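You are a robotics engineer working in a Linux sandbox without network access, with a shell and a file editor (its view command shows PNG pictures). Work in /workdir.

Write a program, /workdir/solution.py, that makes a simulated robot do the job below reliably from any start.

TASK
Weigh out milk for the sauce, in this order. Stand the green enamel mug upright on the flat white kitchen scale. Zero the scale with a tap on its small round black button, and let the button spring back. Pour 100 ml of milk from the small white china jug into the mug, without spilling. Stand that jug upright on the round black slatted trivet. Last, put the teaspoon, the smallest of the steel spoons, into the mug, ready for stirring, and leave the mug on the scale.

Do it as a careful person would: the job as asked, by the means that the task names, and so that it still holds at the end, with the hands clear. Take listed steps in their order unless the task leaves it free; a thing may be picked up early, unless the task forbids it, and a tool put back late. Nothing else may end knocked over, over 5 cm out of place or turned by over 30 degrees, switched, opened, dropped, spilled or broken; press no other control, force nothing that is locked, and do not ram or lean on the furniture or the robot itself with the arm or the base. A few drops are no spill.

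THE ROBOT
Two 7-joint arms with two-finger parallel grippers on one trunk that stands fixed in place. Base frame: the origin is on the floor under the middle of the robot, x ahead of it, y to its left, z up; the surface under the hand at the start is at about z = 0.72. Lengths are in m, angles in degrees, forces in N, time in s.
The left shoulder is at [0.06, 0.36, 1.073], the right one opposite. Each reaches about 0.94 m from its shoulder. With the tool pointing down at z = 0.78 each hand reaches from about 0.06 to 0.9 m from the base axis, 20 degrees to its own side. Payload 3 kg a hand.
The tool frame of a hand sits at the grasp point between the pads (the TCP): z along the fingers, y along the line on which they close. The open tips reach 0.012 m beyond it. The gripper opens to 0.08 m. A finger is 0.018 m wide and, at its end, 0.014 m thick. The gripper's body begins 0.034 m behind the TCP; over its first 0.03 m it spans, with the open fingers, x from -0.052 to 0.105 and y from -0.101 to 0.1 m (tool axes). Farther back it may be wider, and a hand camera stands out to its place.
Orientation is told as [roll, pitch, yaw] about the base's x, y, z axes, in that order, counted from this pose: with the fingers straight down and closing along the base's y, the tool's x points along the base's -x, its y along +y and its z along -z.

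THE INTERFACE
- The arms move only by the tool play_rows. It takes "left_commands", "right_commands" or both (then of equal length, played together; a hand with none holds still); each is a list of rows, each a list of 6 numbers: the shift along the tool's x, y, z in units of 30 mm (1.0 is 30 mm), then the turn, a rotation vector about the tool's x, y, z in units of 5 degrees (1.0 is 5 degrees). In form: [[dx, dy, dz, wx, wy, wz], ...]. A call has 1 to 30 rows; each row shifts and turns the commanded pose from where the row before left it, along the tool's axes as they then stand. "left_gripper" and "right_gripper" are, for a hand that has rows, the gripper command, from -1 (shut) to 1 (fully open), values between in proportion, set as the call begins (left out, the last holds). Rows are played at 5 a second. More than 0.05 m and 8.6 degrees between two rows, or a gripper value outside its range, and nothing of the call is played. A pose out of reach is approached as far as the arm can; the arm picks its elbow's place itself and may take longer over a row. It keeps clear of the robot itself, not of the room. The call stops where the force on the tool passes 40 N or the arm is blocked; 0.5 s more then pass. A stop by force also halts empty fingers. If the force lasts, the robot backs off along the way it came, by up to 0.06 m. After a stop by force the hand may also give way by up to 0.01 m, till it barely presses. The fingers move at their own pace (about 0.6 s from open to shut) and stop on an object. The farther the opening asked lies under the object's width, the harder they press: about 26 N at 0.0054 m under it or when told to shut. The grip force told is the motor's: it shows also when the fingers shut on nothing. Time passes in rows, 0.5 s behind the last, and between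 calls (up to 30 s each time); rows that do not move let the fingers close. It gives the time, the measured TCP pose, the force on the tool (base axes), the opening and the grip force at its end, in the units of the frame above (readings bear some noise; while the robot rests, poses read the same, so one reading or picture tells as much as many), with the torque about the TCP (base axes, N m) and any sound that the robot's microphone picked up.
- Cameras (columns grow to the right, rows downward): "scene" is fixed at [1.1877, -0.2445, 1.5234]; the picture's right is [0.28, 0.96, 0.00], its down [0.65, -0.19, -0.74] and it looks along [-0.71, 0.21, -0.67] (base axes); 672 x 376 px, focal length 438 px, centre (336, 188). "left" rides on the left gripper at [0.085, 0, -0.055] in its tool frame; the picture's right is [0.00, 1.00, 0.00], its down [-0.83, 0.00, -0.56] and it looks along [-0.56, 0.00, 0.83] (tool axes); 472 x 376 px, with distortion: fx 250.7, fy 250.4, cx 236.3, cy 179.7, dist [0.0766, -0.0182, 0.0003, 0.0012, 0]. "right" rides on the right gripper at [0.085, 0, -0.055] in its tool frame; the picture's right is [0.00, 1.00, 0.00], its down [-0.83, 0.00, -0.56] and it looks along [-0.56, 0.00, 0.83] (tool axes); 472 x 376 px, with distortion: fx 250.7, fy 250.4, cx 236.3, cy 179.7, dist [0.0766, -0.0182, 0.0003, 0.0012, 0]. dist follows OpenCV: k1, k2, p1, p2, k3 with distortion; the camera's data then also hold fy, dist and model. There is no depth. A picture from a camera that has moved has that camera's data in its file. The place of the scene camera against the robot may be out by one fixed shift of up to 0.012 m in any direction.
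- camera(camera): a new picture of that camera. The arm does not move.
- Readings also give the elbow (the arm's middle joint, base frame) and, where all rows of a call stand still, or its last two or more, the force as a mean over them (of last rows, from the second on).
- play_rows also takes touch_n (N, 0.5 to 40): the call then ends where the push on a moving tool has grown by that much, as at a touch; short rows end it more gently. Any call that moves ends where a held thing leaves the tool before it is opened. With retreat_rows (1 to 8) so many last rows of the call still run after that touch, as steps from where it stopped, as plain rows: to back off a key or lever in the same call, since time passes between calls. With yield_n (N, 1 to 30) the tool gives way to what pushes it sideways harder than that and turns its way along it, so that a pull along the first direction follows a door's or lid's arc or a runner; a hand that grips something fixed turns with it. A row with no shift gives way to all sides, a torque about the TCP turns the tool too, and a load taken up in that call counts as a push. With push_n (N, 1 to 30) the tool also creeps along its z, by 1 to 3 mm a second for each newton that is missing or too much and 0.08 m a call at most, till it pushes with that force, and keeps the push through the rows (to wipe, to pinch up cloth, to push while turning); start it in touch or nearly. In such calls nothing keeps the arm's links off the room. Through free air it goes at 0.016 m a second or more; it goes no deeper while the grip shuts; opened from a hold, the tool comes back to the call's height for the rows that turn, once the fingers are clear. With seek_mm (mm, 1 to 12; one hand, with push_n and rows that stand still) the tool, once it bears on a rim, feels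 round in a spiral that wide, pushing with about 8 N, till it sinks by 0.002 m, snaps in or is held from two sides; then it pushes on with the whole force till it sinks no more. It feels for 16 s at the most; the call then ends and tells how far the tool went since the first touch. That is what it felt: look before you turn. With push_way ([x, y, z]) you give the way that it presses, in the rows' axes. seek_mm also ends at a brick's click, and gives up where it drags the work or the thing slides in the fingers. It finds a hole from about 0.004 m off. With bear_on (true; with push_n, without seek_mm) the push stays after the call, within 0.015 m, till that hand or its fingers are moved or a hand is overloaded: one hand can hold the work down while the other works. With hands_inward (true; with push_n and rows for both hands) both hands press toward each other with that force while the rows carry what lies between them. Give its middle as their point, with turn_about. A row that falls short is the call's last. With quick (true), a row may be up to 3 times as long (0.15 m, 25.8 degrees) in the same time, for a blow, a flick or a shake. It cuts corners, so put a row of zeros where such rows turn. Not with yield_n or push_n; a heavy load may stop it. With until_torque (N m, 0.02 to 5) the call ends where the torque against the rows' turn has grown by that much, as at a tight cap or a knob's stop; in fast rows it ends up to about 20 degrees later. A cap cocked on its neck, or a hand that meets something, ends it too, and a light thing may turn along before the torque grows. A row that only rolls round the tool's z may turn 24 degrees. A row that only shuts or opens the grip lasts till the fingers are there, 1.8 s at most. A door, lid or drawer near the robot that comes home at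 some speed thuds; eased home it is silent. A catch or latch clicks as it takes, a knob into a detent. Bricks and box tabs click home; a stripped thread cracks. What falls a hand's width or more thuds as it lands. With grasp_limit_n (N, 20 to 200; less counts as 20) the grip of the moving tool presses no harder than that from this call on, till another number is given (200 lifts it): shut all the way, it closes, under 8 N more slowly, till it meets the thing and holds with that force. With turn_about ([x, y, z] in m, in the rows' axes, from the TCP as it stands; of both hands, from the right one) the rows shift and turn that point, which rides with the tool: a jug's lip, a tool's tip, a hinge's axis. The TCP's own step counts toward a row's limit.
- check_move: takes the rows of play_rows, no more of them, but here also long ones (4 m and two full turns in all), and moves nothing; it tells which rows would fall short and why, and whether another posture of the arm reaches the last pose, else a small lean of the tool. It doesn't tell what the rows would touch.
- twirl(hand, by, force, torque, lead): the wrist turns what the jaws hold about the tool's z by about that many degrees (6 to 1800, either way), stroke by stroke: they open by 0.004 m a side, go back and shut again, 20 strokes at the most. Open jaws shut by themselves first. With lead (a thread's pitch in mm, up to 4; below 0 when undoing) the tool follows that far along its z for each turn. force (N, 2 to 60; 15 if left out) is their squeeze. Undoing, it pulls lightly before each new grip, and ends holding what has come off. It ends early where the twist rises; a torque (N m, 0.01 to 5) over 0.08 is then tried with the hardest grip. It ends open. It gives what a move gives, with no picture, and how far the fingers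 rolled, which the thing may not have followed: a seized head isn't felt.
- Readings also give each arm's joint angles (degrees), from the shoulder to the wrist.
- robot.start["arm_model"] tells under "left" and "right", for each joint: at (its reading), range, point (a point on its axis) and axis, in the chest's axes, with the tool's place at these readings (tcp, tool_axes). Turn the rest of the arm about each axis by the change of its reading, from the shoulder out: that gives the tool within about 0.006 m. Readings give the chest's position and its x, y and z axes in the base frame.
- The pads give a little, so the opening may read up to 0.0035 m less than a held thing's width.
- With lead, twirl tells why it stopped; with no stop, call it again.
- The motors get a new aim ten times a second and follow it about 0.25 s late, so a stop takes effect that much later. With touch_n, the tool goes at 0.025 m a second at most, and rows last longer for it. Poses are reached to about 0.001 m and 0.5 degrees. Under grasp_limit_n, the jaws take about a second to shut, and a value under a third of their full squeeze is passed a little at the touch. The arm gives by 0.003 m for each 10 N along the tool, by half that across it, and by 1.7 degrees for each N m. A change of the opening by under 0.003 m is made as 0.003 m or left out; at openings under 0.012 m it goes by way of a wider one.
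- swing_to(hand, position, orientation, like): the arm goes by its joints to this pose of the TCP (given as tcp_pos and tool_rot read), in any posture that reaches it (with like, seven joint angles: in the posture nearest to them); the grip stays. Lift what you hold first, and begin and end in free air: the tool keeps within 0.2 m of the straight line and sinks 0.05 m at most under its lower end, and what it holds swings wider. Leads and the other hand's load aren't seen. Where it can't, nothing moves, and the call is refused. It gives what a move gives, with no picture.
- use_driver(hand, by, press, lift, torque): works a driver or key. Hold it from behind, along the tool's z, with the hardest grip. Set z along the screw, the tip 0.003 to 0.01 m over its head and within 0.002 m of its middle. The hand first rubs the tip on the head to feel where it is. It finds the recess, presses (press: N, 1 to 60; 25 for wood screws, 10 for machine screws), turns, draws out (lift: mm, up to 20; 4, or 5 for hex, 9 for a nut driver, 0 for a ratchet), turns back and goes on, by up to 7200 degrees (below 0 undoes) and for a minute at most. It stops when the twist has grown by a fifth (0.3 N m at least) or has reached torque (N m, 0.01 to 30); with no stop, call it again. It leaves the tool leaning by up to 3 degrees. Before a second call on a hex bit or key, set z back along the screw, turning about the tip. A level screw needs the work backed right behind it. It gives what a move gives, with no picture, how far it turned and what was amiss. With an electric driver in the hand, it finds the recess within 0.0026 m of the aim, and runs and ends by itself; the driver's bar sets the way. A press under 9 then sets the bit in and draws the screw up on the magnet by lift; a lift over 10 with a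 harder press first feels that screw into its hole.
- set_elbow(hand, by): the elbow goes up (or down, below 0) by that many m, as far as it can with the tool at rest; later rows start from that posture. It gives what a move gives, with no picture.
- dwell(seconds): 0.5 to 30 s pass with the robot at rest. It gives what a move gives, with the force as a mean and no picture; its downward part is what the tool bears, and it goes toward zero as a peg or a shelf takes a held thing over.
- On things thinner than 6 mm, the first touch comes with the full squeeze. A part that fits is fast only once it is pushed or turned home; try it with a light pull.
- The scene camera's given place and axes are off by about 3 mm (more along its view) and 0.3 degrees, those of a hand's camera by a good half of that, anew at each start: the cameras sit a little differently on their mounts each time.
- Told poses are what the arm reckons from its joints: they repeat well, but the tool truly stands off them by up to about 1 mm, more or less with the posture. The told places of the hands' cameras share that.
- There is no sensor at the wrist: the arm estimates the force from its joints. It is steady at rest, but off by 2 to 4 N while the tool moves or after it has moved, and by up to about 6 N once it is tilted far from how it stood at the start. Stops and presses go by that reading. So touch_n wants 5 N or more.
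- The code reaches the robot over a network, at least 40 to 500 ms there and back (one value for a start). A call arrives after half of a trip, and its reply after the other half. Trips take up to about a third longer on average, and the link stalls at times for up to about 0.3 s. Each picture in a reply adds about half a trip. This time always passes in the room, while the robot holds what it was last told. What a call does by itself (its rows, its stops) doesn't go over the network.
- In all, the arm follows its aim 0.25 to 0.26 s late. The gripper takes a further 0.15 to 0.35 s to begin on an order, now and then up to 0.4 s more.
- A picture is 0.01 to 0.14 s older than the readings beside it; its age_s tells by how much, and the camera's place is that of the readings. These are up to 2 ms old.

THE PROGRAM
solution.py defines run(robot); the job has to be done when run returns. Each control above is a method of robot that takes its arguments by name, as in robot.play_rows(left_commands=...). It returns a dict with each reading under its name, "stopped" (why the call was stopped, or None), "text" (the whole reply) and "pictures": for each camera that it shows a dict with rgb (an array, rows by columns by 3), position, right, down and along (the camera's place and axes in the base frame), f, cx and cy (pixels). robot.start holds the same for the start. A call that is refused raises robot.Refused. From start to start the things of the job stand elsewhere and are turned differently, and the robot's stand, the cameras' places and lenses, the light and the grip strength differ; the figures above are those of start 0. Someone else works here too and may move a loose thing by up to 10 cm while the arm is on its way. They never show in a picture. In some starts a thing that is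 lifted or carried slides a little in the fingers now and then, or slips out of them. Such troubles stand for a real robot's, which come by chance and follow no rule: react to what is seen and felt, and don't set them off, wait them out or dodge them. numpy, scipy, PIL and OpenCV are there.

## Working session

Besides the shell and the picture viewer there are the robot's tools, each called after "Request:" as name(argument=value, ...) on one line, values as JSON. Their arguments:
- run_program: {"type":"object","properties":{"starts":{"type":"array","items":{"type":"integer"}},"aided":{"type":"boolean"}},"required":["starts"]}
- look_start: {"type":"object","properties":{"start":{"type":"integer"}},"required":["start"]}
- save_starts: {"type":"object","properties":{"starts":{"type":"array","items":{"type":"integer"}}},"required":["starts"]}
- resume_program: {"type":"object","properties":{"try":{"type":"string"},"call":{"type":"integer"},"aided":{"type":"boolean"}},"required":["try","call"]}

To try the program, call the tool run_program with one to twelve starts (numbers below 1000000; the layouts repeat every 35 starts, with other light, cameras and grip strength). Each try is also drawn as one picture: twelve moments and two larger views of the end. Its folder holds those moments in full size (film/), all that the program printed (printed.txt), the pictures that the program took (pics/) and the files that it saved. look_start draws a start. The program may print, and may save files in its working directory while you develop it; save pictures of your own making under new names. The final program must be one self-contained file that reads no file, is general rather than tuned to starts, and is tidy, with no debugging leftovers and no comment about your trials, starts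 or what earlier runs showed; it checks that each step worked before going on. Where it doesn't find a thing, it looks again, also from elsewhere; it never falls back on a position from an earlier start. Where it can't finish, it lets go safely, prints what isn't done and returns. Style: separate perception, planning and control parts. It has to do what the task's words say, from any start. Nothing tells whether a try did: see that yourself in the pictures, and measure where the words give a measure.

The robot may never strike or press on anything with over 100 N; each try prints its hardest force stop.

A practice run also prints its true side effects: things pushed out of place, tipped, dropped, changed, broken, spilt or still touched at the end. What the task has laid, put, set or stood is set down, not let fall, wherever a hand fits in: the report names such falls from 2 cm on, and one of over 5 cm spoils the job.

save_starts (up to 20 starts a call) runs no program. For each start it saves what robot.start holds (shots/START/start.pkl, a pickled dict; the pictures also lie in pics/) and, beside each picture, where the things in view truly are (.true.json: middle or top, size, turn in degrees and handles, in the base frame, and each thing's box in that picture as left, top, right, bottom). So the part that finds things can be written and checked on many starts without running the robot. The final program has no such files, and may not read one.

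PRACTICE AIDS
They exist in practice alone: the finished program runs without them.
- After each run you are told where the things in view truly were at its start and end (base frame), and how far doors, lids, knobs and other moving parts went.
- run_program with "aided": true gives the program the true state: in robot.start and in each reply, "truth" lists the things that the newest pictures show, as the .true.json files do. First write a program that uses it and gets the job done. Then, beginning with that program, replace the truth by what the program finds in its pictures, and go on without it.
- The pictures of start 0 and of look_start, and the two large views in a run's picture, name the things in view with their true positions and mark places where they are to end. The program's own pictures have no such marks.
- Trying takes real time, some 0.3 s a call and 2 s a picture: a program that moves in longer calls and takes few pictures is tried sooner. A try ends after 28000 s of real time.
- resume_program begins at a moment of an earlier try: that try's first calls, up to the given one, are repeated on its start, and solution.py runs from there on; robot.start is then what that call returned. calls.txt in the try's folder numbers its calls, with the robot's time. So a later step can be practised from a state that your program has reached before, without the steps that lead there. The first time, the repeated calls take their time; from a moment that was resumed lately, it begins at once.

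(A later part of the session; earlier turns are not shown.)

```bash
cd /workdir && sed -n 900,1400p solution.py
```

```text
        return joints[keep], owner[keep]

    def spheres(self, joints):
        """Centres of the spheres that enclose hand and arm, in the order of ARM_RADII."""
        tcp, hand, points, spins = self.frames(joints)
        elbow, wrist, across = points[:, 3], points[:, 4], 0.07 * spins[:, 5]
        links = [wrist, wrist + across, wrist - across]
        links += [wrist + share * (elbow - wrist) for share in (0.25, 0.5, 0.75, 1)]
        links.append((elbow + self.shoulder) / 2)
        return np.hstack([tcp[:, None] + HAND_SPHERES[:, :3] @ hand.transpose(0, 2, 1), np.stack(links, 1)])

    def entry(self, pose):
        """Where a path to the pose begins: high above it, at an easy distance from the shoulder."""
        distance = flat_distance(pose, self.shoulder)
        outward = (np.clip(distance, 0.38, 0.74) - distance) * heading(bearing(pose[:3] - self.shoulder))
        return at_height(pose, max(pose[2], TRAVEL_HEIGHT)) + np.r_[outward, 0, 0, 0]

    def stretch(self, poses):
        """Least distance from the shoulder to the wrist with the hand at these poses."""
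        up = axes(poses)[..., 2]
        gap = self.shoulder - poses[..., :3] - 0.207 * up
        along = (gap * up).sum(-1)
        return np.hypot(along, np.linalg.norm(gap - along[..., None] * up, axis=-1) - 0.088)

    def strain(self, joints, others):
        """Cost of postures: joint limits, a straight elbow, and nearness to room and other arm."""
        def excess(value, free, span):
            return np.maximum(0, (value - free) / span) ** 2

        centres = self.spheres(joints)
        links, elbow = centres[:, -len(LINK_RADII):], centres[:, -2]
        slack = np.degrees(np.minimum(joints - self.low, self.high - joints).min(1))
        gap = (np.linalg.norm(centres[:, 4::2, None] - others, axis=3)
               - ARM_RADII[4::2, None] - ARM_RADII).min((1, 2))
        beside = centres[:, WRIST:] - self.shoulder * [1, -1, 1]
        beside[..., 2] = np.maximum(beside[..., 2], 0)
        pillar_gap = (np.linalg.norm(beside, axis=2) - ARM_RADII[WRIST:]).min(1)  # to the other arm's base axis
        side = elbow[:, 1] * self.outward
        return (excess(-slack, -18, 5) + excess(-np.degrees(joints[:, 3]), -55, 8)
                + excess(-(links[..., 2] - LINK_RADII).min(1), -CLUTTER_TOP - 0.02, 0.007)
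                + excess(-gap, -0.04, 0.012) + excess(-pillar_gap, -0.18, 0.013) + excess(side, 0.52, 0.035)
                + excess(-side - np.maximum(elbow[:, 0], 0), -0.26, 0.03)
                + 0.3 * excess(np.abs(side - abs(self.shoulder[1])), 0, 0.2)
                + excess(-elbow[:, 2], -self.shoulder[2] - 0.06, 0.04))


def leg_steps(paths, step=0.05, turn=12.0):
    change = np.abs(np.diff(paths, axis=-2))
    steps = np.maximum(np.linalg.norm(change[..., :3], axis=-1) / step, change[..., 3:].max(-1) / turn)
    return np.maximum(1, np.ceil(steps.reshape(-1, steps.shape[-1]).max(0))).astype(int)


class Planner:
    """Chooses grips, paths and postures for the two arms."""

    MAX_STRETCH = 0.7155
    MAX_STRAIN = 9.0

    def __init__(self, start):
        chest, chest_axes = np.array(start["chest position"]), np.array(start["chest axes"])
        self.arms = {side: Arm(start["arm_model"][side], chest, chest_axes) for side in SIDES}
        self.shoulders = [arm.shoulder for arm in self.arms.values()]
        self.failures = []  # plans that came to nothing; others like them cost more
        self.parks = {side: self.rank(side, [Option(0, np.array([self.park_pose(side)] * 2), None)],
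                                      np.full((len(ARM_RADII), 3), 9.0))[0] for side in SIDES}

    def park_pose(self, side):
        outward = self.arms[side].outward
        return make_pose((0.36, 0.45 * outward, 1.13), roll=-20 * outward, pitch=14)

    def parked_other(self, side):
        other = other_side(side)
        return self.arms[other].spheres(self.parks[other].joints[:1])[0]

    def rank(self, side, options, others=None, joints=None, limit=40):
        """The options that the arm can follow, best first, each with its postures on the way.

        With joints the paths go on from that posture; otherwise the first posture is chosen too.
        """
        arm = self.arms[side]
        others = self.parked_other(side) if others is None else others
        if not options:
            return []
        paths = np.array([option.path for option in options])
        stretch = arm.stretch(paths[:, 1:]).max(1)
        costs = np.array([option.cost for option in options], float)
        for aim in (failure.path[1] for failure in self.failures if failure.side == side):
            apart = np.linalg.norm(paths[:, 1, :3] - aim[:3], axis=1) / 0.03
            costs += 4 * np.exp(-apart ** 2 - (angle_between(aim, paths[:, 1]) / 30) ** 2)
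        order = np.argsort(costs + 150 * np.maximum(0, stretch - 0.70))
        order = order[stretch[order] < self.MAX_STRETCH]
        for first in range(0, min(len(order), 8 * limit), limit):
            batch = order[first:first + limit]
            if joints is None:
                start, owner = arm.postures(paths[batch, 0])
            else:
                start, owner = np.tile(joints, (len(batch), 1)), np.arange(len(batch))
            owner, strain, tracks = self._follow(arm, start, batch[owner], paths, others, joints is None)
            plans = {}
            totals = costs[owner] + strain
            for i in np.argsort(totals):
                _, path, choice = options[owner[i]]
                plans.setdefault(owner[i], Plan(totals[i], side, path, tracks[i], choice))
            if plans:
                return list(plans.values())
        return []

    def _follow(self, arm, joints, owner, paths, others, free_start):
        """Track the paths as the robot does and keep the postures that get through."""
        if not len(owner):
            return owner, np.zeros(0), None
        worst = arm.strain(joints, others)
        allowed = np.full(len(owner), self.MAX_STRAIN) if free_start else np.maximum(self.MAX_STRAIN, worst + 2)
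        tracks = joints[:, None]
        for leg, steps in enumerate(leg_steps(paths[np.unique(owner)])):
            for share in np.arange(1, steps + 1) / steps:
                poses = paths[owner, leg] * (1 - share) + paths[owner, leg + 1] * share
                joints, error = arm.solve(joints, poses, 3, 0.005)
                worst = np.maximum(worst, arm.strain(joints, others))
                keep = (error < 0.002) & (worst < allowed)
                joints, owner, worst, allowed, tracks = (a[keep] for a in (joints, owner, worst, allowed, tracks))
                if not len(owner):
                    return owner, worst, None
            tracks = np.hstack([tracks, joints[:, None]])
        return owner, worst, tracks

    def swings(self, side, start, end, others):
        """The postures through which an arm gets to the end, directly or by a detour; none if it cannot."""
        arm = self.arms[side]
        if self._can_swing(arm, [start, end], others):
            return [end]
        shifts = [(0, 0, 0.12), (0.1, 0, 0.2), (0, 0.2 * arm.outward, 0)]
        for share, shift in product((0.5, 0.7, 0.3), shifts):
            between = start + share * (end - start)
            between = arm.solve(between[None], arm.pose(between)[None] + np.r_[shift, 0, 0, 0], 8, 0.02)[0][0]
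            if self._can_swing(arm, [start, between, end], others):
                return [between, end]
        return []

    @staticmethod
    def _can_swing(arm, postures, others):
        """Whether the straight ways between the postures stay high and clear of the other arm."""
        centres = arm.spheres(np.vstack([np.linspace(a, b, 15) for a, b in zip(postures, postures[1:])]))
        gaps = np.linalg.norm(centres[:, :, None] - others, axis=3) - ARM_RADII[:, None] - ARM_RADII
        lowest = (centres[..., 2] - ARM_RADII).min(1)
        return (gaps.min() > 0.01 and lowest.min() > min(CLUTTER_TOP + 0.08, lowest[[0, -1]].min() - 0.01)
                and (np.abs(centres[..., 1]) + ARM_RADII).max() < 0.76)

    def _carries(self, side, kind, hand, hold, goals, relief):
        """Options for carrying a thing to a goal, and for rising from there if it is let go."""
        thing = compose(hand, invert(hold))
        for goal in goals:
            ending, goal_cost = list(compose(np.array(goal.poses), hold)), goal.cost
            if goal.lets_go:
                goal_cost += crowding(relief, ending[-1])
                ending.append(self.arms[side].entry(ending[-1]))
            for cost, way in carrying_ways(kind, thing, goal.poses[0], relief):
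                yield Option(goal_cost + cost, [*compose(way, hold), *ending], goal)

    def hauls(self, kind, thing, grips, goals, relief):
        """Plans, for either arm, for taking a thing from where it lies to one of the goals."""
        plans, grasps = [], [compose(thing, grip.hand) for grip in grips]
        for side, arm in self.arms.items():
            approaches = [Option(grip.cost, np.array([arm.entry(grasp), raised(grasp, HOVER), grasp]), grip)
                          for grip, grasp in zip(grips, grasps)]
            options = []
            for approach in self.rank(side, approaches, limit=80)[:12 if kind == "mug" else 5]:
                grip = approach.choice
                carries = self._carries(side, kind, approach.path[-1], grip.hold, goals(side, grip.hold), relief)
                options += [Option(grip.cost + cost, unwrapped([*approach.path, *path]), grip)
                            for cost, path, _ in carries]
            plans += self.rank(side, options)
        return sorted(plans, key=lambda plan: plan.cost)

    def stopovers(self, onward, thing, relief):
        """Goals on the bare table from which the onward plans exist, each at the cost of those."""
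        def remoteness(spot):
            return flat_distance(spot, thing) + 3 * max(flat_distance(spot, arm.shoulder) for arm in self.arms.values())

        spots, goals = [], []
        for spot in sorted(relief.free_spots(0.085), key=remoteness):
            if len(spots) < 4 and len(goals) < 8 and all(flat_distance(spot, other) > 0.1 for other in spots):
                spots.append(spot)
                for yaw in range(0, 360, 60):
                    goals += [standing_goal(spot, yaw, plan.cost) for plan in onward(make_pose(spot, yaw=yaw))[:1]]
        return goals

    def deliver(self, side, kind, hand, hold, joints, goals, relief):
        """Plans for taking a thing that is in the hand to one of the goals."""
        options = [option._replace(path=unwrapped([hand, *option.path]))
                   for option in self._carries(side, kind, hand, hold, goals, relief)]
        return self.rank(side, options, joints=joints)

    def look(self, side, target, turns, distance, best_slant):
        """Plans for a view of the target from above."""
        toward = bearing(target - self.arms[side].shoulder)
        options = []
        for turn, slant in product(turns, (10, 25, 40, 52)):
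            pose = view_pose(target, toward + turn, slant, distance)
            pose = at_height(pose, max(pose[2], CLUTTER_TOP + 0.075))
            cost = abs(turn) / 80 + abs(slant - best_slant) / 30
            options.append(Option(cost, np.array([self.arms[side].entry(pose), pose]), None))
        return self.rank(side, options)

    def watch(self, pour, scale, mug):
        """Plans for the other hand to see the display, unhidden, and the mug all through a pour."""
        side, pourer = other_side(pour.side), self.arms[pour.side]
        tracks = pourer.spheres(pour.joints[-len(POUR_TILTS) - 1:])
        blockers = np.vstack([tracks.reshape(-1, 3), to_world(mug, [(0, 0, 0.02), (0, 0, 0.06), (0.055, 0, 0.045)])])
        radii = np.r_[np.tile(ARM_RADII, len(tracks)), 0.047, 0.049, 0.027]
        display = to_world(scale, SCALE_DISPLAY)
        corners = to_world(scale, SCALE_DISPLAY + np.array(list(product((-1, 1), (-1, 1), (0,)))) * [*DISPLAY_HALF, 0])
        options = []
        for around, slant, distance in product(range(0, 360, 15), (20, 30, 40, 50, 58), (0.17, 0.21, 0.25, 0.30)):
            back = heading(around) * np.sin(np.radians(slant)) + UP * np.cos(np.radians(slant))
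            rays = (display + distance * back - corners)[:, None]
            offsets = blockers - corners[:, None]
            nearest = np.clip((offsets * rays).sum(2) / (rays ** 2).sum(2), 0, 1)[..., None] * rays
            view_gap = (np.linalg.norm(offsets - nearest, axis=2) - radii).min()
            if view_gap < 0.004:
                continue
            for spin, aside in product(range(0, 360, 45), (0, 20)):
                pose = view_pose(display, around + 180, slant, distance, spin, aside)
                mug_cut = out_of_picture(pose, mug[:3] + 0.02 * UP)
                centres = to_world(pose, HAND_SPHERES[:, :3])
                gap = (np.linalg.norm(centres[:, None] - blockers, axis=2) - radii - HAND_SPHERES[:, 3:]).min()
                lowest = (centres[:, 2] - HAND_SPHERES[:, 3]).min()
                if gap > 0.03 and lowest > CLUTTER_TOP and tilt_of(pose) < 72 and mug_cut < 0.25:
                    away = pose + np.r_[0.07 * heading(bearing(pose[:3] - mug[:3])) + 0.07 * UP, 0, 0, 0]
                    cost = (12 * distance / np.cos(np.radians(slant)) + 40 * max(0, 0.06 - gap)
                            + 60 * max(0, 0.015 - view_gap) + tilt_of(pose) / 60 + 4 * mug_cut)
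                    options.append(Option(cost, np.array([self.arms[side].entry(away), away, pose]), None))
        arm = self.arms[side]
        return [plan for plan in self.rank(side, options, tracks[0])
                if (np.linalg.norm(arm.spheres(plan.joints[-1:])[0][:, None] - blockers, axis=2)
                    - radii - ARM_RADII[:, None]).min() > 0.02]

    def tap(self, side, scale, relief):
        """Plans for pressing the scale's button with the shut fingertips."""
        button = to_world(scale, SCALE_BUTTON)
        toward = bearing(button - self.arms[side].shoulder)
        options = []
        for yaw, pitch, roll in product(range(-180, 180, 10), (-14, 0, 14, 28), (-18, -11, 0, 11, 18)):
            pose = make_pose((0, 0, 0), roll, pitch, yaw)
            tip = np.array([0.006 * np.sign(pitch), -0.008 * np.sign(roll), -FINGER_REACH])
            pose[:3] = button - axes(pose) @ tip
            gap = relief.gap(to_world(raised(pose, -0.003), HAND_BODY))
            cost = (abs(wrap(yaw - toward)) / 120 + abs(pitch) / 20 + abs(roll) / 20
                    + 150 * max(0, 0.012 - gap) + 400 * max(0, -gap))
            options.append(Option(cost, np.array([self.arms[side].entry(pose), pose]), None))
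        return self.rank(side, options)


def other_side(side):
    return SIDES[1 - SIDES.index(side)]


def view_pose(target, yaw, slant, distance, spin=0, aside=0):
    """Hand pose whose camera sees the target along a line slanted from the vertical toward yaw.

    The camera is spun about that line, and tipped so that the target shows aside of the fingers.
    """
    line = axes(make_pose((0, 0, 0), pitch=-slant, yaw=yaw))
    hand = line @ axes(make_pose((0, 0, 0), pitch=CAMERA_SLANT - aside, yaw=spin))
    return pose_from(target + distance * line[:, 2] - hand @ CAMERA_PLACE, hand)


def out_of_picture(pose, point):
    """How far, in focal lengths, a point lies outside the middle of the picture that a hand takes."""
    down, right, back = to_world(invert(compose(pose, make_pose(CAMERA_PLACE, pitch=-CAMERA_SLANT))), point)
    return max(0, down / back - 0.5, -down / back - 0.35, abs(right / back) - 0.65)


def carrying_ways(kind, thing, arrival, relief):
    """Costs and poses of the ways that keep a thing just clear of what it passes, turning it either way round."""
    shortest = wrap(arrival[5] - thing[5])
    for turn in (shortest, shortest - 360 * np.sign(shortest)):
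        if abs(turn) < 335:
            turning = np.linspace(thing, at_yaw(arrival, thing[5] + turn), Relief.ROUTE_LEGS + 1)
            lowest = (axes(turning)[:, 2] @ SOLIDS[kind].T).min(1, keepdims=True)
            for cost, points in relief.routes(kind, tuple(thing[:3]), tuple(arrival[:3])):
                yield cost + abs(turn) / 150, np.c_[points - lowest * UP, turning[:, 3:]]


def crowding(relief, hand, opening=None):
    """Cost of a hand pose for coming near the things around it; the fingers count if their opening is given."""
    points = to_world(hand, HAND_BODY if opening is None else np.vstack([HAND_BODY, finger_points(opening)]))
    gap = relief.gap(np.maximum(points, (-1, -1, TABLE + 0.008)))
    return 100 * max(0, 0.008 - gap) + 400 * max(0, -gap)


def mug_grips(mug, relief):
    """Pinches of the mug's wall from above, away from the handle."""
    grips = []
    for around, quarter, pitch in product(range(60, 301, 30), (-90, 90), (0, -20, 20, -33, 33, -42, 42)):
        depth = np.interp(abs(pitch), (20, 42), (0.016, 0.006))
        hand = make_pose((MUG_WALL - 0.001) * heading(around) + (MUG_HEIGHT - depth) * UP, 0, pitch, around + quarter)
        cost = (pitch / 17) ** 2 + crowding(relief, compose(mug, hand), 0.04)
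        grips.append(Grip(cost, hand, hand, 0.04, (0.0015, 0.009)))
    return grips


def jug_grips(jug, relief, pitches=(0,), facings=(-34, 34)):
    """The narrowest part of the neck from above, so that the jug hangs under the grip.

    For a pour the pads close askew to the axis of the tilt, which keeps the jug from swinging between them.
    """
    hands = [make_pose((0, 0, 0.086), 0, pitch, facing) for pitch, facing in product(pitches, facings)]
    return [Grip(abs(hand[4]) / 12 + abs(hand[5]) / 180, hand, hand, FULL_OPENING, (0.057, 0.0625)) for hand in hands]


def spoon_grips(spoon, relief, places=(-0.022, -0.032), leans=(10, 20, 30, 40), skews=(0,)):
    """Pinches across the spoon where it stands off the table, with both fingertips reaching below it.

    The hand leans toward the handle's end, and never so that its camera looks along the table.
    A pinch that is askew to the handle turns the spoon into line as it shuts.
    """
    grips = []
    for x, lean, facing, roll, skew in product(places, leans, (0, 180), (0, -8, 8, -15, 15), skews):
        half, height = (np.interp(x, SPOON_PROFILE[:, 0], column) for column in SPOON_PROFILE.T[1:])
        pitch, opening = lean if facing else -lean, 0.022 + 2 * half + 0.018 * abs(np.tan(np.radians(skew)))
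        if pitch >= -10 and height > 0.0025 + opening * abs(np.sin(np.radians(roll))):
            pinch = make_pose((-FINGER_REACH * np.sin(np.radians(lean)), 0, 0), roll, pitch, facing)
            pinch[2] = 0.001 - to_world(pinch, finger_points(opening))[:, 2].min()
            hand, hold = (compose(make_pose((x, 0, 0), yaw=yaw), pinch) for yaw in (skew, 0))
            cost = (abs(pitch - 25) / 30 + abs(roll) / 6 + 3 * bool(skew) + 12 * half * abs(skew)
                    + 40 * abs(x - places[0]) + crowding(relief, compose(spoon, hand), opening))
            grips.append(Grip(cost, hand, hold, opening, (0.0005, 2 * half + 0.006)))
    return grips


# The grips that will do for moving a thing from one place to another.
ANY_GRIPS = {"mug": mug_grips, "jug": partial(jug_grips, pitches=(0, -18, 18), facings=(0, 180)),
             "spoon": partial(spoon_grips, places=(-0.01, -0.032, 0.012, 0.046), leans=range(-30, 31, 10),
                              skews=(0, -20, 20, -40, 40, -55, 55))}


def standing_goal(position, yaw, cost=0.0):
    return Goal(cost, [make_pose(position + 0.025 * UP, yaw=yaw), make_pose(position, yaw=yaw)])


def mug_goals(scale, shoulders):
    """On the pan within reach of a pour, with the handle away from the button and from the jug's side."""
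    place = to_world(scale, SCALE_PAN - [0.008, 0, 0])
    shoulder = min(shoulders, key=lambda point: flat_distance(point, place))
    place += np.clip(flat_distance(shoulder, place) - 0.79, 0, 0.022) * heading(bearing(shoulder - place))
    return [standing_goal(place, scale[5] + turn, abs(turn - 120) / 60) for turn in (105, 120, 135)]


def trivet_goals(trivet, shoulder):
    """In the trivet's middle, or a little toward where the arm reaches more easily."""
    aside = 0.028 * np.sign(0.55 - flat_distance(trivet, shoulder)) * heading(bearing(trivet[:3] - shoulder))
    return [standing_goal(trivet[:3] + TRIVET_HEIGHT * UP + share * aside, yaw, 2 * share)
            for yaw, share in product(range(0, 360, 30), (0, 1))]


POUR_TILTS = (22, 30, 38, 46, 56, 66, 76)
MAX_TILT = 82


def pour_pose(mug, yaw, tilt, hold):
    """The jug's pose with its lip over the mug, as low as jug and hand can go without touching."""
    pose = make_pose((0, 0, 0), pitch=tilt, yaw=yaw)
    lip = mug[:3] - np.interp(tilt, (22, 40), (0.002, 0.017)) * heading(yaw)
    pose[:3] = lip - axes(pose) @ JUG_LIP
    points = to_world(pose, np.vstack([SOLIDS["jug"], to_world(hold, np.vstack([HAND_BODY, finger_points(0.06)]))]))
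    outside = np.maximum(0, flat_distance(points.T, mug) - MUG_RIM - 0.005)
    return raised(pose, (mug[2] + MUG_HEIGHT + 0.011 - 2 * outside - points[:, 2]).max())


def pour_goals(mug, hold, shoulder):
    """Pours in the direction of the shoulder, which keeps the wrist within reach."""
    home = bearing(shoulder - mug[:3])
    goals = []
    for aside in range(-60, 61, 12):
        yaw = home + aside
        if abs(wrap(yaw + 180 - mug[5])) > 45:
            inward = np.clip(flat_distance(mug, shoulder) - 0.77, 0, 0.1) * heading(home)
            ready = make_pose(mug[:3] + inward + (MUG_HEIGHT + 0.022) * UP, yaw=yaw)
            goals.append(Goal((aside / 40) ** 2, [ready] + [pour_pose(mug, yaw, t, hold) for t in POUR_TILTS], False))
    return goals


SPOON_RELEASE = 0.018  # the opening that lets the spoon go in the mug's mouth


def spoon_goals(mug, hold, clearing):
    """Bowl down at the mug's bottom, handle slanting up over the opposite side of the rim.

    The spoon gets its slant over the clearing, from where it goes level to above the mug's mouth.
    """
    goals = []
    hand = to_world(hold, np.vstack([HAND_BODY, finger_points(SPOON_RELEASE)]))
    for slope in (56, 62, 68, 74):
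        pose = make_pose((0, 0, 0), pitch=slope)
        points = to_world(pose, SOLIDS["spoon"])
        sunk = points[points[:, 2] < points[:, 2].min() + MUG_HEIGHT]
        room = np.sqrt((MUG_WALL - 0.007) ** 2 - sunk[:, 1] ** 2)
        pose[:3] = (room - sunk[:, 0]).min(), 0, MUG_FLOOR + 0.002 - points[:, 2].min()
        height = clearing[2] - points[:, 2].min()
        around = to_world(pose, hand)
        gap = np.hypot(np.hypot(around[:, 0], around[:, 1]) - MUG_WALL, np.maximum(0, around[:, 2] - MUG_HEIGHT)).min()
        if gap > 0.0105:
            inside = (slope - 56) / 20 + 200 * max(0, 0.016 - gap)
            for yaw in range(0, 360, 20):
                rest = compose(make_pose(mug[:3], yaw=yaw), pose)
                ready, above = (at_height(make_pose(place, pitch=slope, yaw=yaw), height)
                                for place in (clearing + 0.04 * heading(yaw), rest[:3] - 0.022 * heading(yaw)))
                goals.append(Goal(inside, [ready, above, rest]))
    return sorted(goals, key=lambda goal: goal.cost)[:36]



# ======================================================================================
# Control
# ======================================================================================

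class Rig:
    """The robot's controls in terms of hand poses."""

    ROW_TIME = 0.2
    MAX_ROWS = 30

    def __init__(self, robot):
        self.robot = robot
        self.readings = dict(robot.start)
        self.aims = {side: self.pose(side) for side in SIDES}

    def pose(self, side):
        return np.r_[self.readings[f"{side}_tcp_pos"], self.readings[f"{side}_tool_rot"]]

    def joints(self, side):
        return np.radians(self.readings[f"{side}_joint angles"])

    def width(self, side):
        return self.readings[f"{side}_gripper_width"]

    def time(self):
        return self.readings["t"]

    def _call(self, control, **arguments):
        reply = getattr(self.robot, control)(**arguments)
        self.readings.update(reply)
        return reply

    def picture(self, side):
        return self._call("camera", camera=side)["pictures"][side]

    def wait(self, seconds):
        self._call("dwell", seconds=seconds)

    def swing(self, side, pose, joints):
        """Go by the joints to a pose in the given posture; tell whether the hand got there."""
        try:
            self._call("swing_to", hand=side, position=pose[:3].tolist(), orientation=wrap(pose[3:]).tolist(),
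                       like=np.degrees(joints).tolist())
        except self.robot.Refused:
            return False
        self.aims[side] = self.pose(side)
        return np.linalg.norm(self.aims[side][:3] - pose[:3]) < 0.01

    def set_opening(self, side, opening):
        self._call("play_rows", **{f"{side}_commands": [[0.0] * 6] * 4, f"{side}_gripper": self._order(opening)})
        return self.width(side)

    def move(self, side, *poses, speed=0.2, spin=40.0, opening=None, flowing=False, **guards):
        """Go through the poses, easing into and out of each leg unless flowing; tell whether it ran to its end."""
        if opening is not None:
            guards[f"{side}_gripper"] = self._order(opening)
        path = np.array([self.aims[side], *poses])
        calls = [[]]
        for stretch in [path] if flowing else np.stack([path[:-1], path[1:]], 1):
            for leg in self._legs(stretch, speed, spin):
                if len(calls[-1]) + len(leg) > self.MAX_ROWS:
                    calls.append([])
                calls[-1] += leg
        return all(self._play(side, steps, guards) for steps in calls)

    def feel(self, side, pose, slack, speed=0.025, force=8):
        """Go to a pose or to a touch; tell whether that is within the slack of it.

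        The force reading drifts while the arm moves, so an earlier touch has to be felt twice.
        """
        for _ in range(2):
            self.move(side, pose, speed=speed, touch_n=force)
            if near(self.pose(side), pose, slack, 3):
                return True
        return False

    def tap(self, side, depth, force):
        """Go down slowly till the push has grown by the force, and back off in the same call."""
        sinks = [*np.arange(0.001, depth, 0.001), depth - 0.008, depth - 0.016]
        self._play(side, [raised(self.aims[side], -sink) for sink in sinks], {"touch_n": force, "retreat_rows": 2})

    def _legs(self, path, speed, spin):
        lengths, turns = np.linalg.norm(np.diff(path[:, :3], axis=0), axis=1), angle_between(path[:-1], path[1:])
        times = np.r_[0, np.cumsum(np.maximum(lengths / speed, turns / spin) + 1e-6)]
        place_at = interp1d(times / times[-1], path[:, :3], axis=0)
        turn_at = Slerp(times / times[-1], Rotation.from_matrix(axes(path)))
        rows = times[-1] / self.ROW_TIME
        parts = max(1, int(np.ceil(rows / (self.MAX_ROWS - 3))))
```

```bash
cd /workdir && ls runs/041_start1022 runs/041_start1022/pics | tr '\n' ' '; cat runs/041_start1022/printed.txt; sed -n 1400,1931p solution.py
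```

```text
runs/041_start1022: calls.txt film film.png pics printed.txt solution.py  runs/041_start1022/pics: 000_left.json 000_left.png 000_right.json 000_right.png 000_scene.json 000_scene.png 002_left.json 002_left.png 004_right.json 004_right.png 005_left.json 005_left.png 006_right.json 006_right.png 009_left.json 009_left.png 013_right.json 013_right.png 020_right.json 020_right.png 023_right.json 023_right.png 027_right.json 027_right.png 029_right.json 029_right.png 032_right.json 032_right.png 036_right.json 036_right.png 038_right.json 038_right.png 039_right.json 039_right.png 046_right.json 046_right.png 053_left.json 053_left.png 058_left.json 058_left.png 063_left.json 063_left.png 068_left.json 068_left.png 077_left.json 077_left.png 082_left.json 082_left.png 087_left.json 087_left.png 089_left.json 089_left.png 093_left.json 093_left.png 095_left.json 095_left.png 099_left.json 099_left.png 103_right.json 103_right.png 105_left.json 105_left.png 106_right.json 106_right.png 108_left.json 108_left.png 109_right.json 109_right.png 111_left.json 111_left.png 112_right.json 112_right.png 115_left.json 115_left.png 116_right.json 116_right.png 118_left.json 118_left.png 119_right.json 119_right.png 121_left.json 121_left.png 122_right.json 122_right.png 124_left.json 124_left.png 125_right.json 125_right.png 127_left.json 127_left.png 128_right.json 128_right.png 131_left.json 131_left.png 132_right.json 132_right.png 134_left.json 134_left.png 135_right.json 135_right.png 137_left.json 137_left.png 138_right.json 138_right.png 140_left.json 140_left.png 141_right.json 141_right.png 143_left.json 143_left.png 144_right.json 144_right.png 147_left.json 147_left.png 148_right.json 148_right.png 150_left.json 150_left.png 151_right.json 151_right.png 153_left.json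 153_left.png 154_right.json 154_right.png 156_left.json 156_left.png 157_right.json 157_right.png 159_left.json 159_left.png 160_right.json 160_right.png 162_left.json 162_left.png 163_right.json 163_right.png 166_left.json 166_left.png 167_right.json 167_right.png 169_left.json 169_left.png 171_right.json 171_right.png 173_left.json 173_left.png 176_left.json 176_left.png 181_left.json 181_left.png 183_left.json 183_left.png 188_left.json 188_left.png 194_left.json 194_left.png 196_left.json 196_left.png 199_left.json 199_left.png 202_left.json 202_left.png 204_left.json 204_left.png 206_left.json 206_left.png 207_left.json 207_left.png 213_left.json 213_left.png 217_left.json 217_left.png 223_right.json 223_right.png 225_right.json 225_right.png 236_left.json 236_left.png 241_left.json 241_left.png 243_left.json 243_left.png 255_left.json 255_left.png 262_right.json 262_right.png 264_right.json 264_right.png 271_right.json 271_right.png 280_left.json 280_left.png 285_right.json 285_right.png Done: stand the mug on the scale
Done: zero the scale
Done: pour 100 ml of milk
Done: stand the jug on the trivet
Trying again: the fingers missed the spoon.
Done: put the teaspoon into the mug
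Done: see that all is in place
        parts = max(1, int(np.ceil(rows / (self.MAX_ROWS - 3))))
        count = int(np.ceil(rows / parts)) + (2 if rows > 1.5 else 1)
        pace = np.minimum(np.minimum(np.arange(count), np.arange(count)[::-1]) + 1, 3)
        shares = (np.arange(parts)[:, None] + np.cumsum(pace) / pace.sum()) / parts
        return [list(pose_from(place_at(part), turn_at(part).as_matrix())) for part in shares]

    def _play(self, side, steps, guards):
        rows = []
        for before, after in zip([self.aims[side]] + steps, steps):
            tool = axes(before) @ TOOL_AXES
            turn = Rotation.from_matrix(tool.T @ axes(after) @ TOOL_AXES).as_rotvec(degrees=True)
            rows.append(np.r_[(after[:3] - before[:3]) @ tool / 0.03, turn / 5].tolist())
        stopped = self._call("play_rows", **{f"{side}_commands": rows}, **guards)["stopped"]
        reached = self.pose(side)
        miss, skew = np.linalg.norm(reached[:3] - steps[-1][:3]), angle_between(reached, steps[-1])
        self.aims[side] = reached if stopped or miss > 0.0035 or skew > 1.5 else steps[-1]
        return not stopped and miss < 0.008 and skew < 4

    @staticmethod
    def _order(opening):
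        return float(np.clip(2 * opening / FULL_OPENING - 1, -1, 1))

# A thing in a hand. Hold is the hand's pose in the thing's frame, and looks is that pose as the
# camera has it; origin is where the thing was taken from.
Load = namedtuple("Load", "side kind grip hold looks origin")
GENTLE = 0.04  # m/s at which things are lifted and lowered


class Worker:
    """Looks for things, takes them, carries them and sets them down, checking each move."""

    # Poses of the left hand, mirrored for the right one, from which the table is searched.
    STATIONS = [(0.45, 0.14, 1.06, 6, 22, 0), (0.56, 0.28, 1.02, 0, 30, 0), (0.42, 0.46, 1.02, 0, 38, 0),
                (0.38, 0.16, 1.02, 0, 40, -30)]
    EASY = 6.5  # a haul that costs more is weighed against one with a stopover

    def __init__(self, robot):
        self.rig, self.planner, self.scene = Rig(robot), Planner(robot.start), Scene()
        self.things = self.scene.things
        self.load = None
        self.camera_offsets, self.first_views = {}, []

    # Looking

    def calibrate(self):
        """Find where the hands' cameras truly sit; the pictures of the start then serve as first views."""
        for side in SIDES:
            picture, hand = self.rig.robot.start["pictures"][side], self.rig.pose(side)
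            self.park(side)
            self.camera_offsets[side] = camera_offset(picture, hand, self.rig.picture(side))
            self.first_views.append(View(picture, hand, FULL_OPENING, self.camera_offsets[side]))

    def _view_of(self, side, picture):
        return View(picture, self.rig.pose(side), self.rig.width(side), self.camera_offsets[side])

    def view(self, side):
        """A new view from a hand, less what the load and the other arm hide."""
        view = self._view_of(side, self.rig.picture(side))
        carried = {self.load.kind: self._carried()} if self.load else {}
        view.hide(carried, zip(self._spheres(other_side(side)), ARM_RADII))
        return view

    def views_of(self, target, distance=0.24, slant=10):
        """Go to one view of the target after another, for as long as more are asked for."""
        self.free_hands()
        side = min(SIDES, key=lambda side: flat_distance(target, self.planner.arms[side].shoulder))
        for turns in ((0, -25, 25), (45, 70), (-45, -70)):
            plans = self.planner.look(side, target, turns, distance, slant)
            if plans:
                plan = plans[0]
                if not near(self.rig.aims[side], plan.path[-1], 0.015, 5):
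                    plan = self.enter(plans)
                    self.rig.move(side, plan.path[-1], opening=FULL_OPENING)
                yield self.view(side)
                self.planner.failures.append(plan)

    def find_missing(self):
        """Look for what is missing: around its last place, then over the whole table from more and more sides."""
        for kind in [kind for kind in self.things if kind in self.scene.missing]:
            any(self.scene.track(kind, view) for view in self.views_of(self.things[kind][:3], 0.3))
        if not self.scene.missing:
            return
        views, self.first_views = self.first_views, []
        for side in SIDES:
            self.park(side)
        views += [self.view(side) for side in SIDES]
        for station in self.STATIONS:
            for side, arm in self.planner.arms.items():
                self.rig.move(side, np.multiply(station, [1, arm.outward, 1, arm.outward, 1, arm.outward]))
                views.append(self.view(side))
                self.rig.move(side, self.planner.park_pose(side))
            self.scene.find_missing(views, Scene.LIKELY if station is self.STATIONS[-1] else Scene.CLEAR)
            if not self.scene.missing:
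                return
        raise Unfinished("cannot find the " + " or the ".join(self.scene.missing))

    def confirm(self, kind, *views, expected=None, turn=14):
        """Make sure that a thing is where it was thought to be, and refine its pose."""
        expected = self.things[kind] if expected is None else expected
        if not any(self.scene.track(kind, view) for view in views):
            raise Setback(f"the {kind} is not in view")
        if not near(self.things[kind], expected, 0.014, turn):
            raise Setback(f"the {kind} is not where it was")

    def recheck(self, kind, views):
        """Make sure that a thing has not been moved, as far as the views show it."""
        doubts = []
        for view in views:
            in_place = self.scene.in_place(kind, view)
            if in_place:
                return
            if in_place is not None:
                doubts.append(view)
        if doubts:
            self.confirm(kind, *doubts)

    def both_views(self, side):
        """A view from this hand and, if it is asked for, one from the other."""
        return map(self.view, (side, other_side(side)))

    # Moving an empty hand

    def _spheres(self, side):
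        return self.planner.arms[side].spheres(self.rig.joints(side)[None])[0]

    def _rise(self, side):
        pose = self.rig.aims[side]
        if pose[2] < TRAVEL_HEIGHT - 0.01:
            above = at_height(pose, min(pose[2] + HOVER, TRAVEL_HEIGHT))
            self.rig.move(side, above, self.planner.arms[side].entry(pose))

    def _swing(self, plan):
        """Swing to the start of a plan; tell whether the arm got there."""
        side = plan.side
        postures = self.planner.swings(side, self.rig.joints(side), plan.joints[0], self._spheres(other_side(side)))
        poses = [self.planner.arms[side].pose(posture) for posture in postures[:-1]] + [plan.path[0]]
        return bool(postures) and all(self.rig.swing(side, *stop) for stop in zip(poses, postures))

    def park(self, side):
        park = self.planner.parks[side]
        if np.abs(self.rig.joints(side) - park.joints[0]).max() > 0.15:
            self._rise(side)
            if not self._swing(park):
                hand = self.rig.aims[side]
                self.rig.move(side, np.r_[park.path[0][:2], hand[2:]])
                if not self.rig.swing(side, park.path[0], park.joints[0]):
                    self.rig.move(side, park.path[0])

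    def enter(self, plans):
        """Swing to the start of the first plan that can be reached, and give that plan."""
        for plan in plans[:24]:
            if not self.load:
                self.park(other_side(plan.side))
            self._rise(plan.side)
            if self._swing(plan):
                return plan
            self.park(plan.side)
            if self._swing(plan):
                return plan
            self.planner.failures.append(plan)
        raise Setback("the arms find no way there")

    # Handling things

    def bring(self, kind, grips, goals, suits=lambda plan: True):
        """Bring a thing to the start of one of its goals, by way of a stopover if need be; give the plan."""
        relief = self.scene.relief(without=kind)

        def onward(thing):
            return self.planner.hauls(kind, thing, grips(thing, relief), goals, relief)

        if self.load:
            plan = self._carry(goals, suits)
            if plan:
                return plan
            self.set_aside(self.planner.stopovers(onward, self._carried(), relief))
        thing = self.things[kind]
        plans = onward(thing)
        if not plans or plans[0].cost > self.EASY:
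            stops = self.planner.stopovers(onward, thing, relief)
            detours = self.planner.hauls(kind, thing, ANY_GRIPS[kind](thing, relief), lambda *_: stops, relief)
            if detours and (not plans or detours[0].cost + 2 < plans[0].cost):
                self._pick(kind, detours)
                self.set_aside(stops)
                plans = onward(self.things[kind])
        self._pick(kind, plans)
        plan = self._carry(goals, suits)
        if not plan:
            raise Setback(f"the {kind} has to be taken anew")
        return plan

    def _pick(self, kind, plans):
        plan = self.enter(plans)
        side, grip, planned = plan.side, plan.choice, self.things[kind]
        self.planner.failures.append(plan)  # till the fingers hold the thing
        for height, speed in ((HOVER, 0.2), (0.035, 0.1)):
            above = raised(compose(self.things[kind], grip.hand), height)
            arrived = self.rig.move(side, above, speed=speed, opening=grip.opening)
            self.confirm(kind, self.view(side), expected=planned, turn=30)
            if not arrived:
                raise Setback(f"the hand did not get to the {kind}")
        grasp = compose(self.things[kind], grip.hand)
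        least, most = grip.widths
        if not (self.rig.feel(side, grasp, 0.004) and least <= self.rig.set_opening(side, 0) <= most):
            self._let_go(side, grip.opening)
            raise Setback(f"the fingers missed the {kind}")
        self.planner.failures.pop()
        self.load = Load(side, kind, grip, grip.hold, self._seen_hold(side, kind, grip.hold, 0.02), self.things[kind])
        self.move_load(raised(grasp, Relief.LIFT[kind]))

    def _seen_hold(self, side, kind, hold, margin):
        """The hold as the hand's camera has it now, or as it was if the camera cannot tell."""
        if kind not in Scene.HELD:
            return hold
        seen = fit_hold(kind, self._view_of(side, self.rig.picture(side)), self.rig.pose(side), hold, margin)
        return seen.pose if seen.score > Scene.HELD[kind] else hold

    def _carried(self):
        return compose(self.rig.pose(self.load.side), invert(self.load.hold))

    def _still_holds(self):
        return self.rig.width(self.load.side) > 0.8 * self.load.grip.widths[0]

    def move_load(self, *poses, speed=GENTLE, spin=35):
        """Move the hand with its load, make sure that the load came along, and see how it sits now."""
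        side, kind, grip, hold, looks, _ = self.load
        arrived = self.rig.move(side, *poses, speed=speed, spin=spin, flowing=True)
        if not arrived:
            self.rig.wait(1.0)
        seen = self._seen_hold(side, kind, looks, 0.15)
        self.things[kind] = self._carried()
        if not self._still_holds():
            self.release(at_height(make_pose(self.things[kind][:3], yaw=self.things[kind][5]), TABLE), grip.opening)
            self.scene.missing.append(kind)
            raise Setback(f"the {kind} slipped out")
        self.load = self.load._replace(hold=compose(compose(hold, invert(looks)), seen), looks=seen)
        if not arrived:
            raise Setback(f"the {kind} did not get through")

    def holds_well(self):
        return near(self.load.hold, self.load.grip.hold, 0.009, 7)

    def _carry(self, goals, suits=lambda plan: True):
        """Carry the load to the start of a goal, planning anew whenever it slides; give the plan, if any."""
        for _ in range(6):
            side, kind, _, hold, *_ = self.load
            plans = self.planner.deliver(side, kind, self.rig.aims[side], hold, self.rig.joints(side),
                                         goals(side, hold), self.scene.relief(without=kind))
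            plan = next(filter(suits, plans), None)
            if not plan:
                break
            lift, *route, arrival = plan.path[1:Relief.ROUTE_LEGS + 3]
            for poses, speed in (([lift], GENTLE), (route, 2 * GENTLE), ([arrival], GENTLE)):
                if not near(poses[-1], self.rig.aims[side], 0.003, 1):
                    self.move_load(*poses, speed=speed)
                if not near(self.load.hold, hold, 0.002, 2):
                    break
            else:
                return plan
        return None

    def free_hands(self):
        if self.load:
            self.set_aside()

    def set_aside(self, stops=()):
        """Stand the load on the bare table: at one of the stops, or else near where it came from."""
        side, kind, *_, origin = self.load
        spots = sorted(self.scene.relief(without=kind).free_spots(0.07), key=lambda spot: flat_distance(spot, origin))
        anywhere = [standing_goal(spot, origin[5] + turn, 10 * flat_distance(spot, origin))
                    for spot, turn in product(spots[:36:3], range(0, 360, 45))]
        plan = self._carry(lambda *_: stops) or self._carry(lambda *_: anywhere)
        if not plan:
            self.move_load(self.planner.arms[side].entry(self.rig.aims[side]))
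            plan = self._carry(lambda *_: anywhere)
        if not plan:
            raise Unfinished(f"there is no place for the {kind}")
        self.set_down(plan.choice.poses[-1])

    def stand_on(self, base, kind, goals):
        """Stand a thing on the scale or the trivet, after a last look that it is still there."""
        plan = self.bring(kind, ANY_GRIPS[kind], goals)
        self.recheck(base, self.both_views(plan.side))
        self.set_down(plan.choice.poses[-1])

    def set_down(self, rest):
        """Lower the load till it stands, let go, and see that it stands there."""
        side, kind, grip, hold, *_ = self.load
        self.rig.move(side, compose(raised(rest, 0.012), hold), speed=0.025, touch_n=8)
        if self._still_holds():
            lowest = raised(rest, 0 if kind == "spoon" else -0.009)
            self.rig.feel(side, compose(lowest, hold), 0.015, speed=0.008, force=6)
        self.release(rest, grip.opening)
        self.confirm(kind, self.view(side))

    def put_down_here(self):
        """Lower the load onto whatever is under it, and let go."""
        side, _, grip, *_ = self.load
        self.rig.move(side, at_height(self.rig.aims[side], TABLE), speed=0.025, touch_n=8)
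        self.release(self._carried(), grip.opening)

    def release(self, rest, opening):
        side, self.things[self.load.kind] = self.load.side, rest
        self.load = None
        self._let_go(side, opening)

    def _let_go(self, side, opening):
        self.rig.set_opening(side, opening)
        clear = compose(self.rig.aims[side], make_pose(0.035 * UP))
        self.rig.move(side, clear, raised(clear, HOVER - 0.035), speed=0.08)


class Job:
    """The steps of the job, each checked before the next begins."""

    ATTEMPTS = 10
    ENOUGH = MILK_GRAMS - 3
    GRAMS_PER_DEGREE = 5.5  # the most that a degree of tilt lets out
    RUN_ON = 2.0  # s for which milk goes on running at a steady tilt
    CUT_OFF = 0.8  # s from a picture till tilting back has stopped the flow

    def __init__(self, robot):
        self.worker, self.display = Worker(robot), Display()
        self.rig, self.planner, self.scene = self.worker.rig, self.worker.planner, self.worker.scene
        self.things = self.scene.things
        self.tap_force = 7.0
        self.milk = 0
        self.blind_posts = []  # places from which the display could not be read
        self.spoon_given = False
        self.steps = {"stand the mug on the scale": self.stand_mug, "zero the scale": self.zero_scale,
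                      "pour 100 ml of milk": self.pour_milk, "stand the jug on the trivet": self.stand_jug,
                      "put the teaspoon into the mug": self.put_spoon, "see that all is in place": self.check_all}

    def do(self):
        self.worker.calibrate()
        for name, step in list(self.steps.items()):
            self._persist(step)
            del self.steps[name]
            print("Done:", name)

    def _persist(self, step):
        for _ in range(self.ATTEMPTS):
            try:
                self.worker.find_missing()
                return step()
            except Setback as setback:
                print(f"Trying again: {setback}.")
        raise Unfinished("it went wrong too often")

    def clear_hands(self):
        """Set down whatever is still held and take both hands away."""
        hindrances = (Setback, Unfinished, self.rig.robot.Refused)
        for _ in range(3):
            with suppress(*hindrances):
                self.worker.free_hands()
        if self.worker.load:
            with suppress(*hindrances):
                self.worker.put_down_here()
        for side in SIDES:
            with suppress(*hindrances):
                self.worker.park(side)

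    def _weigh(self):
        """Read the scale aslant, clear of the ceiling's glare, and see that the mug is where it was."""
        for view in self.worker.views_of(to_world(self.things["scale"], [-0.02, 0, 0.03]), slant=40):
            self.worker.confirm("scale", view)
            self.worker.confirm("mug", view)
            grams = self.display.read(view, self.things["scale"])
            if grams is not None:
                return grams
        raise Setback("the scale's display cannot be read")

    def _weigh_mug(self, distance=0.018, angle=35):
        """Stand the mug on the scale, unless it is that near its place there, and read the scale."""
        goals = mug_goals(self.things["scale"], self.planner.shoulders)
        if self.worker.load or not any(near(self.things["mug"], goal.poses[-1], distance, angle) for goal in goals):
            self.worker.stand_on("scale", "mug", lambda *_: goals)
        return self._weigh()

    def stand_mug(self):
        if self._weigh_mug() < 20:
            raise Setback("the scale does not bear the mug")

    def zero_scale(self):
        self._weigh_mug()
        relief, planned = self.scene.relief(), self.things["scale"]
        plan = self.worker.enter(sorted((plan for side in SIDES for plan in self.planner.tap(side, planned, relief)),
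                                        key=lambda plan: plan.cost))
        side, touch = plan.side, compose(invert(planned), plan.path[-1])
        self.rig.move(side, raised(plan.path[-1], HOVER), opening=0)
        view = self.worker.view(side)
        self.worker.confirm("scale", view)
        self.worker.recheck("mug", [view])
        if self.rig.feel(side, raised(compose(self.things["scale"], touch), 0.007), 0.004):
            self.rig.tap(side, 0.018, self.tap_force)
        self.rig.move(side, raised(self.rig.aims[side], HOVER - 0.01), speed=0.1)
        if abs(self._weigh()) > 1:
            self.tap_force = min(self.tap_force + 4, 24)
            raise Setback("the scale does not show zero")

    def pour_milk(self):
        def goals(side, hold):
            arm = self.planner.arms[side]
            far = arm.stretch(make_pose(self.things["trivet"][:3] + 0.15 * UP)) > Planner.MAX_STRETCH
            return [goal._replace(cost=goal.cost + 3 * far)
                    for goal in pour_goals(self.things["mug"], hold, arm.shoulder)]

        def posts(pour):
            return [plan for plan in self.planner.watch(pour, self.things["scale"], self.things["mug"])
                    if all(np.linalg.norm(plan.path[-1][:3] - blind[:3]) > 0.04 for blind in self.blind_posts)]

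        self.worker.free_hands()
        self.milk = self._weigh_mug()
        if self.milk < self.ENOUGH:
            pour = self.worker.bring("jug", jug_grips, goals, lambda plan: self.worker.holds_well() and posts(plan))
            while self.milk < self.ENOUGH:
                post = self.worker.enter(posts(pour))
                try:
                    self.rig.move(post.side, *post.path[1:], speed=0.12, opening=FULL_OPENING)
                    if not self._pour_watched(pour.choice.poses[0], post.side):
                        self.blind_posts.append(post.path[-1])
                finally:
                    self.rig.move(post.side, *post.path[1::-1], speed=0.12)
                    self.worker.park(post.side)

    def _pour_watched(self, ready, observer):
        """Pour till the scale shows enough, and right the jug; tell whether the scale could be read."""
        if not self._read_milk(observer):
            return False
        tilt = POUR_TILTS[0]
        try:
            while self.milk < self.ENOUGH:
                for tilt in self._tilts(observer, tilt):
                    self._tilt_jug(ready[5], tilt, 12)
                    if not self.worker.holds_well():
                        raise Setback("the jug has slid in the fingers")
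                tilt = max(tilt - 10, POUR_TILTS[0])
                self._tilt_jug(ready[5], tilt, 30)
                self.rig.wait(1.5)
                if not self._read_milk(observer):
                    return False
            return True
        finally:
            if self.worker.load:
                self._tilt_jug(ready[5], POUR_TILTS[0], 30)
                self.worker.move_load(compose(ready, self.worker.load.hold), spin=20)

    def _tilts(self, observer, tilt):
        """The tilts to go through, in steps that shrink as the scale nears the mark."""
        readings = [(self.rig.time(), self.milk)]
        while tilt <= MAX_TILT:
            yield tilt
            if not (self._read_milk(observer) or self._read_milk(observer)):
                return
            readings.append((self.rig.time(), self.milk))
            seconds, grams = np.subtract(readings[-1], readings[-2])
            rate = max(0.0, grams / seconds)
            if self.milk + rate * self.CUT_OFF >= MILK_GRAMS - 1.5:
                return
            step = 0.7 * (MILK_GRAMS - self.milk - rate * self.RUN_ON) / self.GRAMS_PER_DEGREE
            tilt += np.clip(step, 0.5 if rate == 0 else 0, 3)
        raise Unfinished("the jug has run dry")

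    def _tilt_jug(self, yaw, tilt, spin):
        side, _, _, hold, *_ = self.worker.load
        now = compose(self.rig.aims[side], invert(hold))[4]
        tilts = sorted((step for step in POUR_TILTS if min(now, tilt) + 3 < step < max(now, tilt) - 3),
                       reverse=bool(tilt <= now))
        path = [compose(pour_pose(self.things["mug"], yaw, step, hold), hold) for step in tilts + [tilt]]
        self.worker.move_load(*path, speed=0.06, spin=spin)

    def _read_milk(self, observer):
        """See that the mug is in place and update the weight of the milk; tell whether it was legible."""
        view = self.worker.view(observer)
        if self.scene.in_place("mug", view) is False:
            self.scene.missing.append("mug")
            raise Setback("the mug is not under the jug")
        grams = self.display.read(view, self.things["scale"])
        if grams is None or not -3 <= grams - self.milk <= 35:
            return False
        self.milk = grams
        return True

    def stand_jug(self):
        trivet, arms = self.things["trivet"], self.planner.arms
        if self.worker.load or flat_distance(self.things["jug"], trivet) > TRIVET_RADIUS - 0.04:
            self.worker.stand_on("trivet", "jug", lambda side, _: trivet_goals(trivet, arms[side].shoulder))

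    def put_spoon(self):
        self.worker.free_hands()
        self._weigh_mug(0.07, 180)
        if not self.spoon_given:
            mug = self.things["mug"]
            clearing = self.scene.relief(without="spoon").clearing("spoon", mug[:3])
            plan = self.worker.bring("spoon", spoon_grips, lambda side, hold: spoon_goals(mug, hold, clearing))
            try:
                self._lower_spoon(plan.side, *plan.choice.poses[1:])
            except Setback:
                if self.worker.load or flat_distance(self.things["spoon"], mug) > MUG_WALL:
                    raise
                self.scene.missing.remove("spoon")  # it slipped out over the mug's mouth
            self.spoon_given = True
        if self._weigh() < self.milk + 5:
            self.spoon_given = False
            self.scene.missing.append("spoon")
            raise Setback("the scale does not bear the spoon")

    def _lower_spoon(self, side, above, rest):
        hand_above, hand_at_rest = compose(np.array([above, rest]), self.worker.load.hold)
        self.worker.move_load(hand_above, speed=0.2)
        self.worker.recheck("mug", self.worker.both_views(side))
        if not self.rig.feel(side, hand_at_rest, 0.035, force=6):
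            self.worker.move_load(hand_above)
            raise Setback("the spoon did not go into the mug")
        self.worker.release(rest, SPOON_RELEASE)

    def check_all(self):
        self.worker.free_hands()
        self.stand_jug()
        for view in self.worker.views_of(self.things["jug"][:3] + 0.05 * UP):
            self.worker.recheck("trivet", [view])
            return self.worker.confirm("jug", view)
        raise Setback("the jug cannot be seen")


def run(robot):
    job = Job(robot)
    try:
        job.do()
    except Exception as reason:  # whatever ends the job, the hands are still cleared
        print(f"Stopped: {reason}. Not done: {'; '.join(job.steps)}.")
    job.clear_hands()
```

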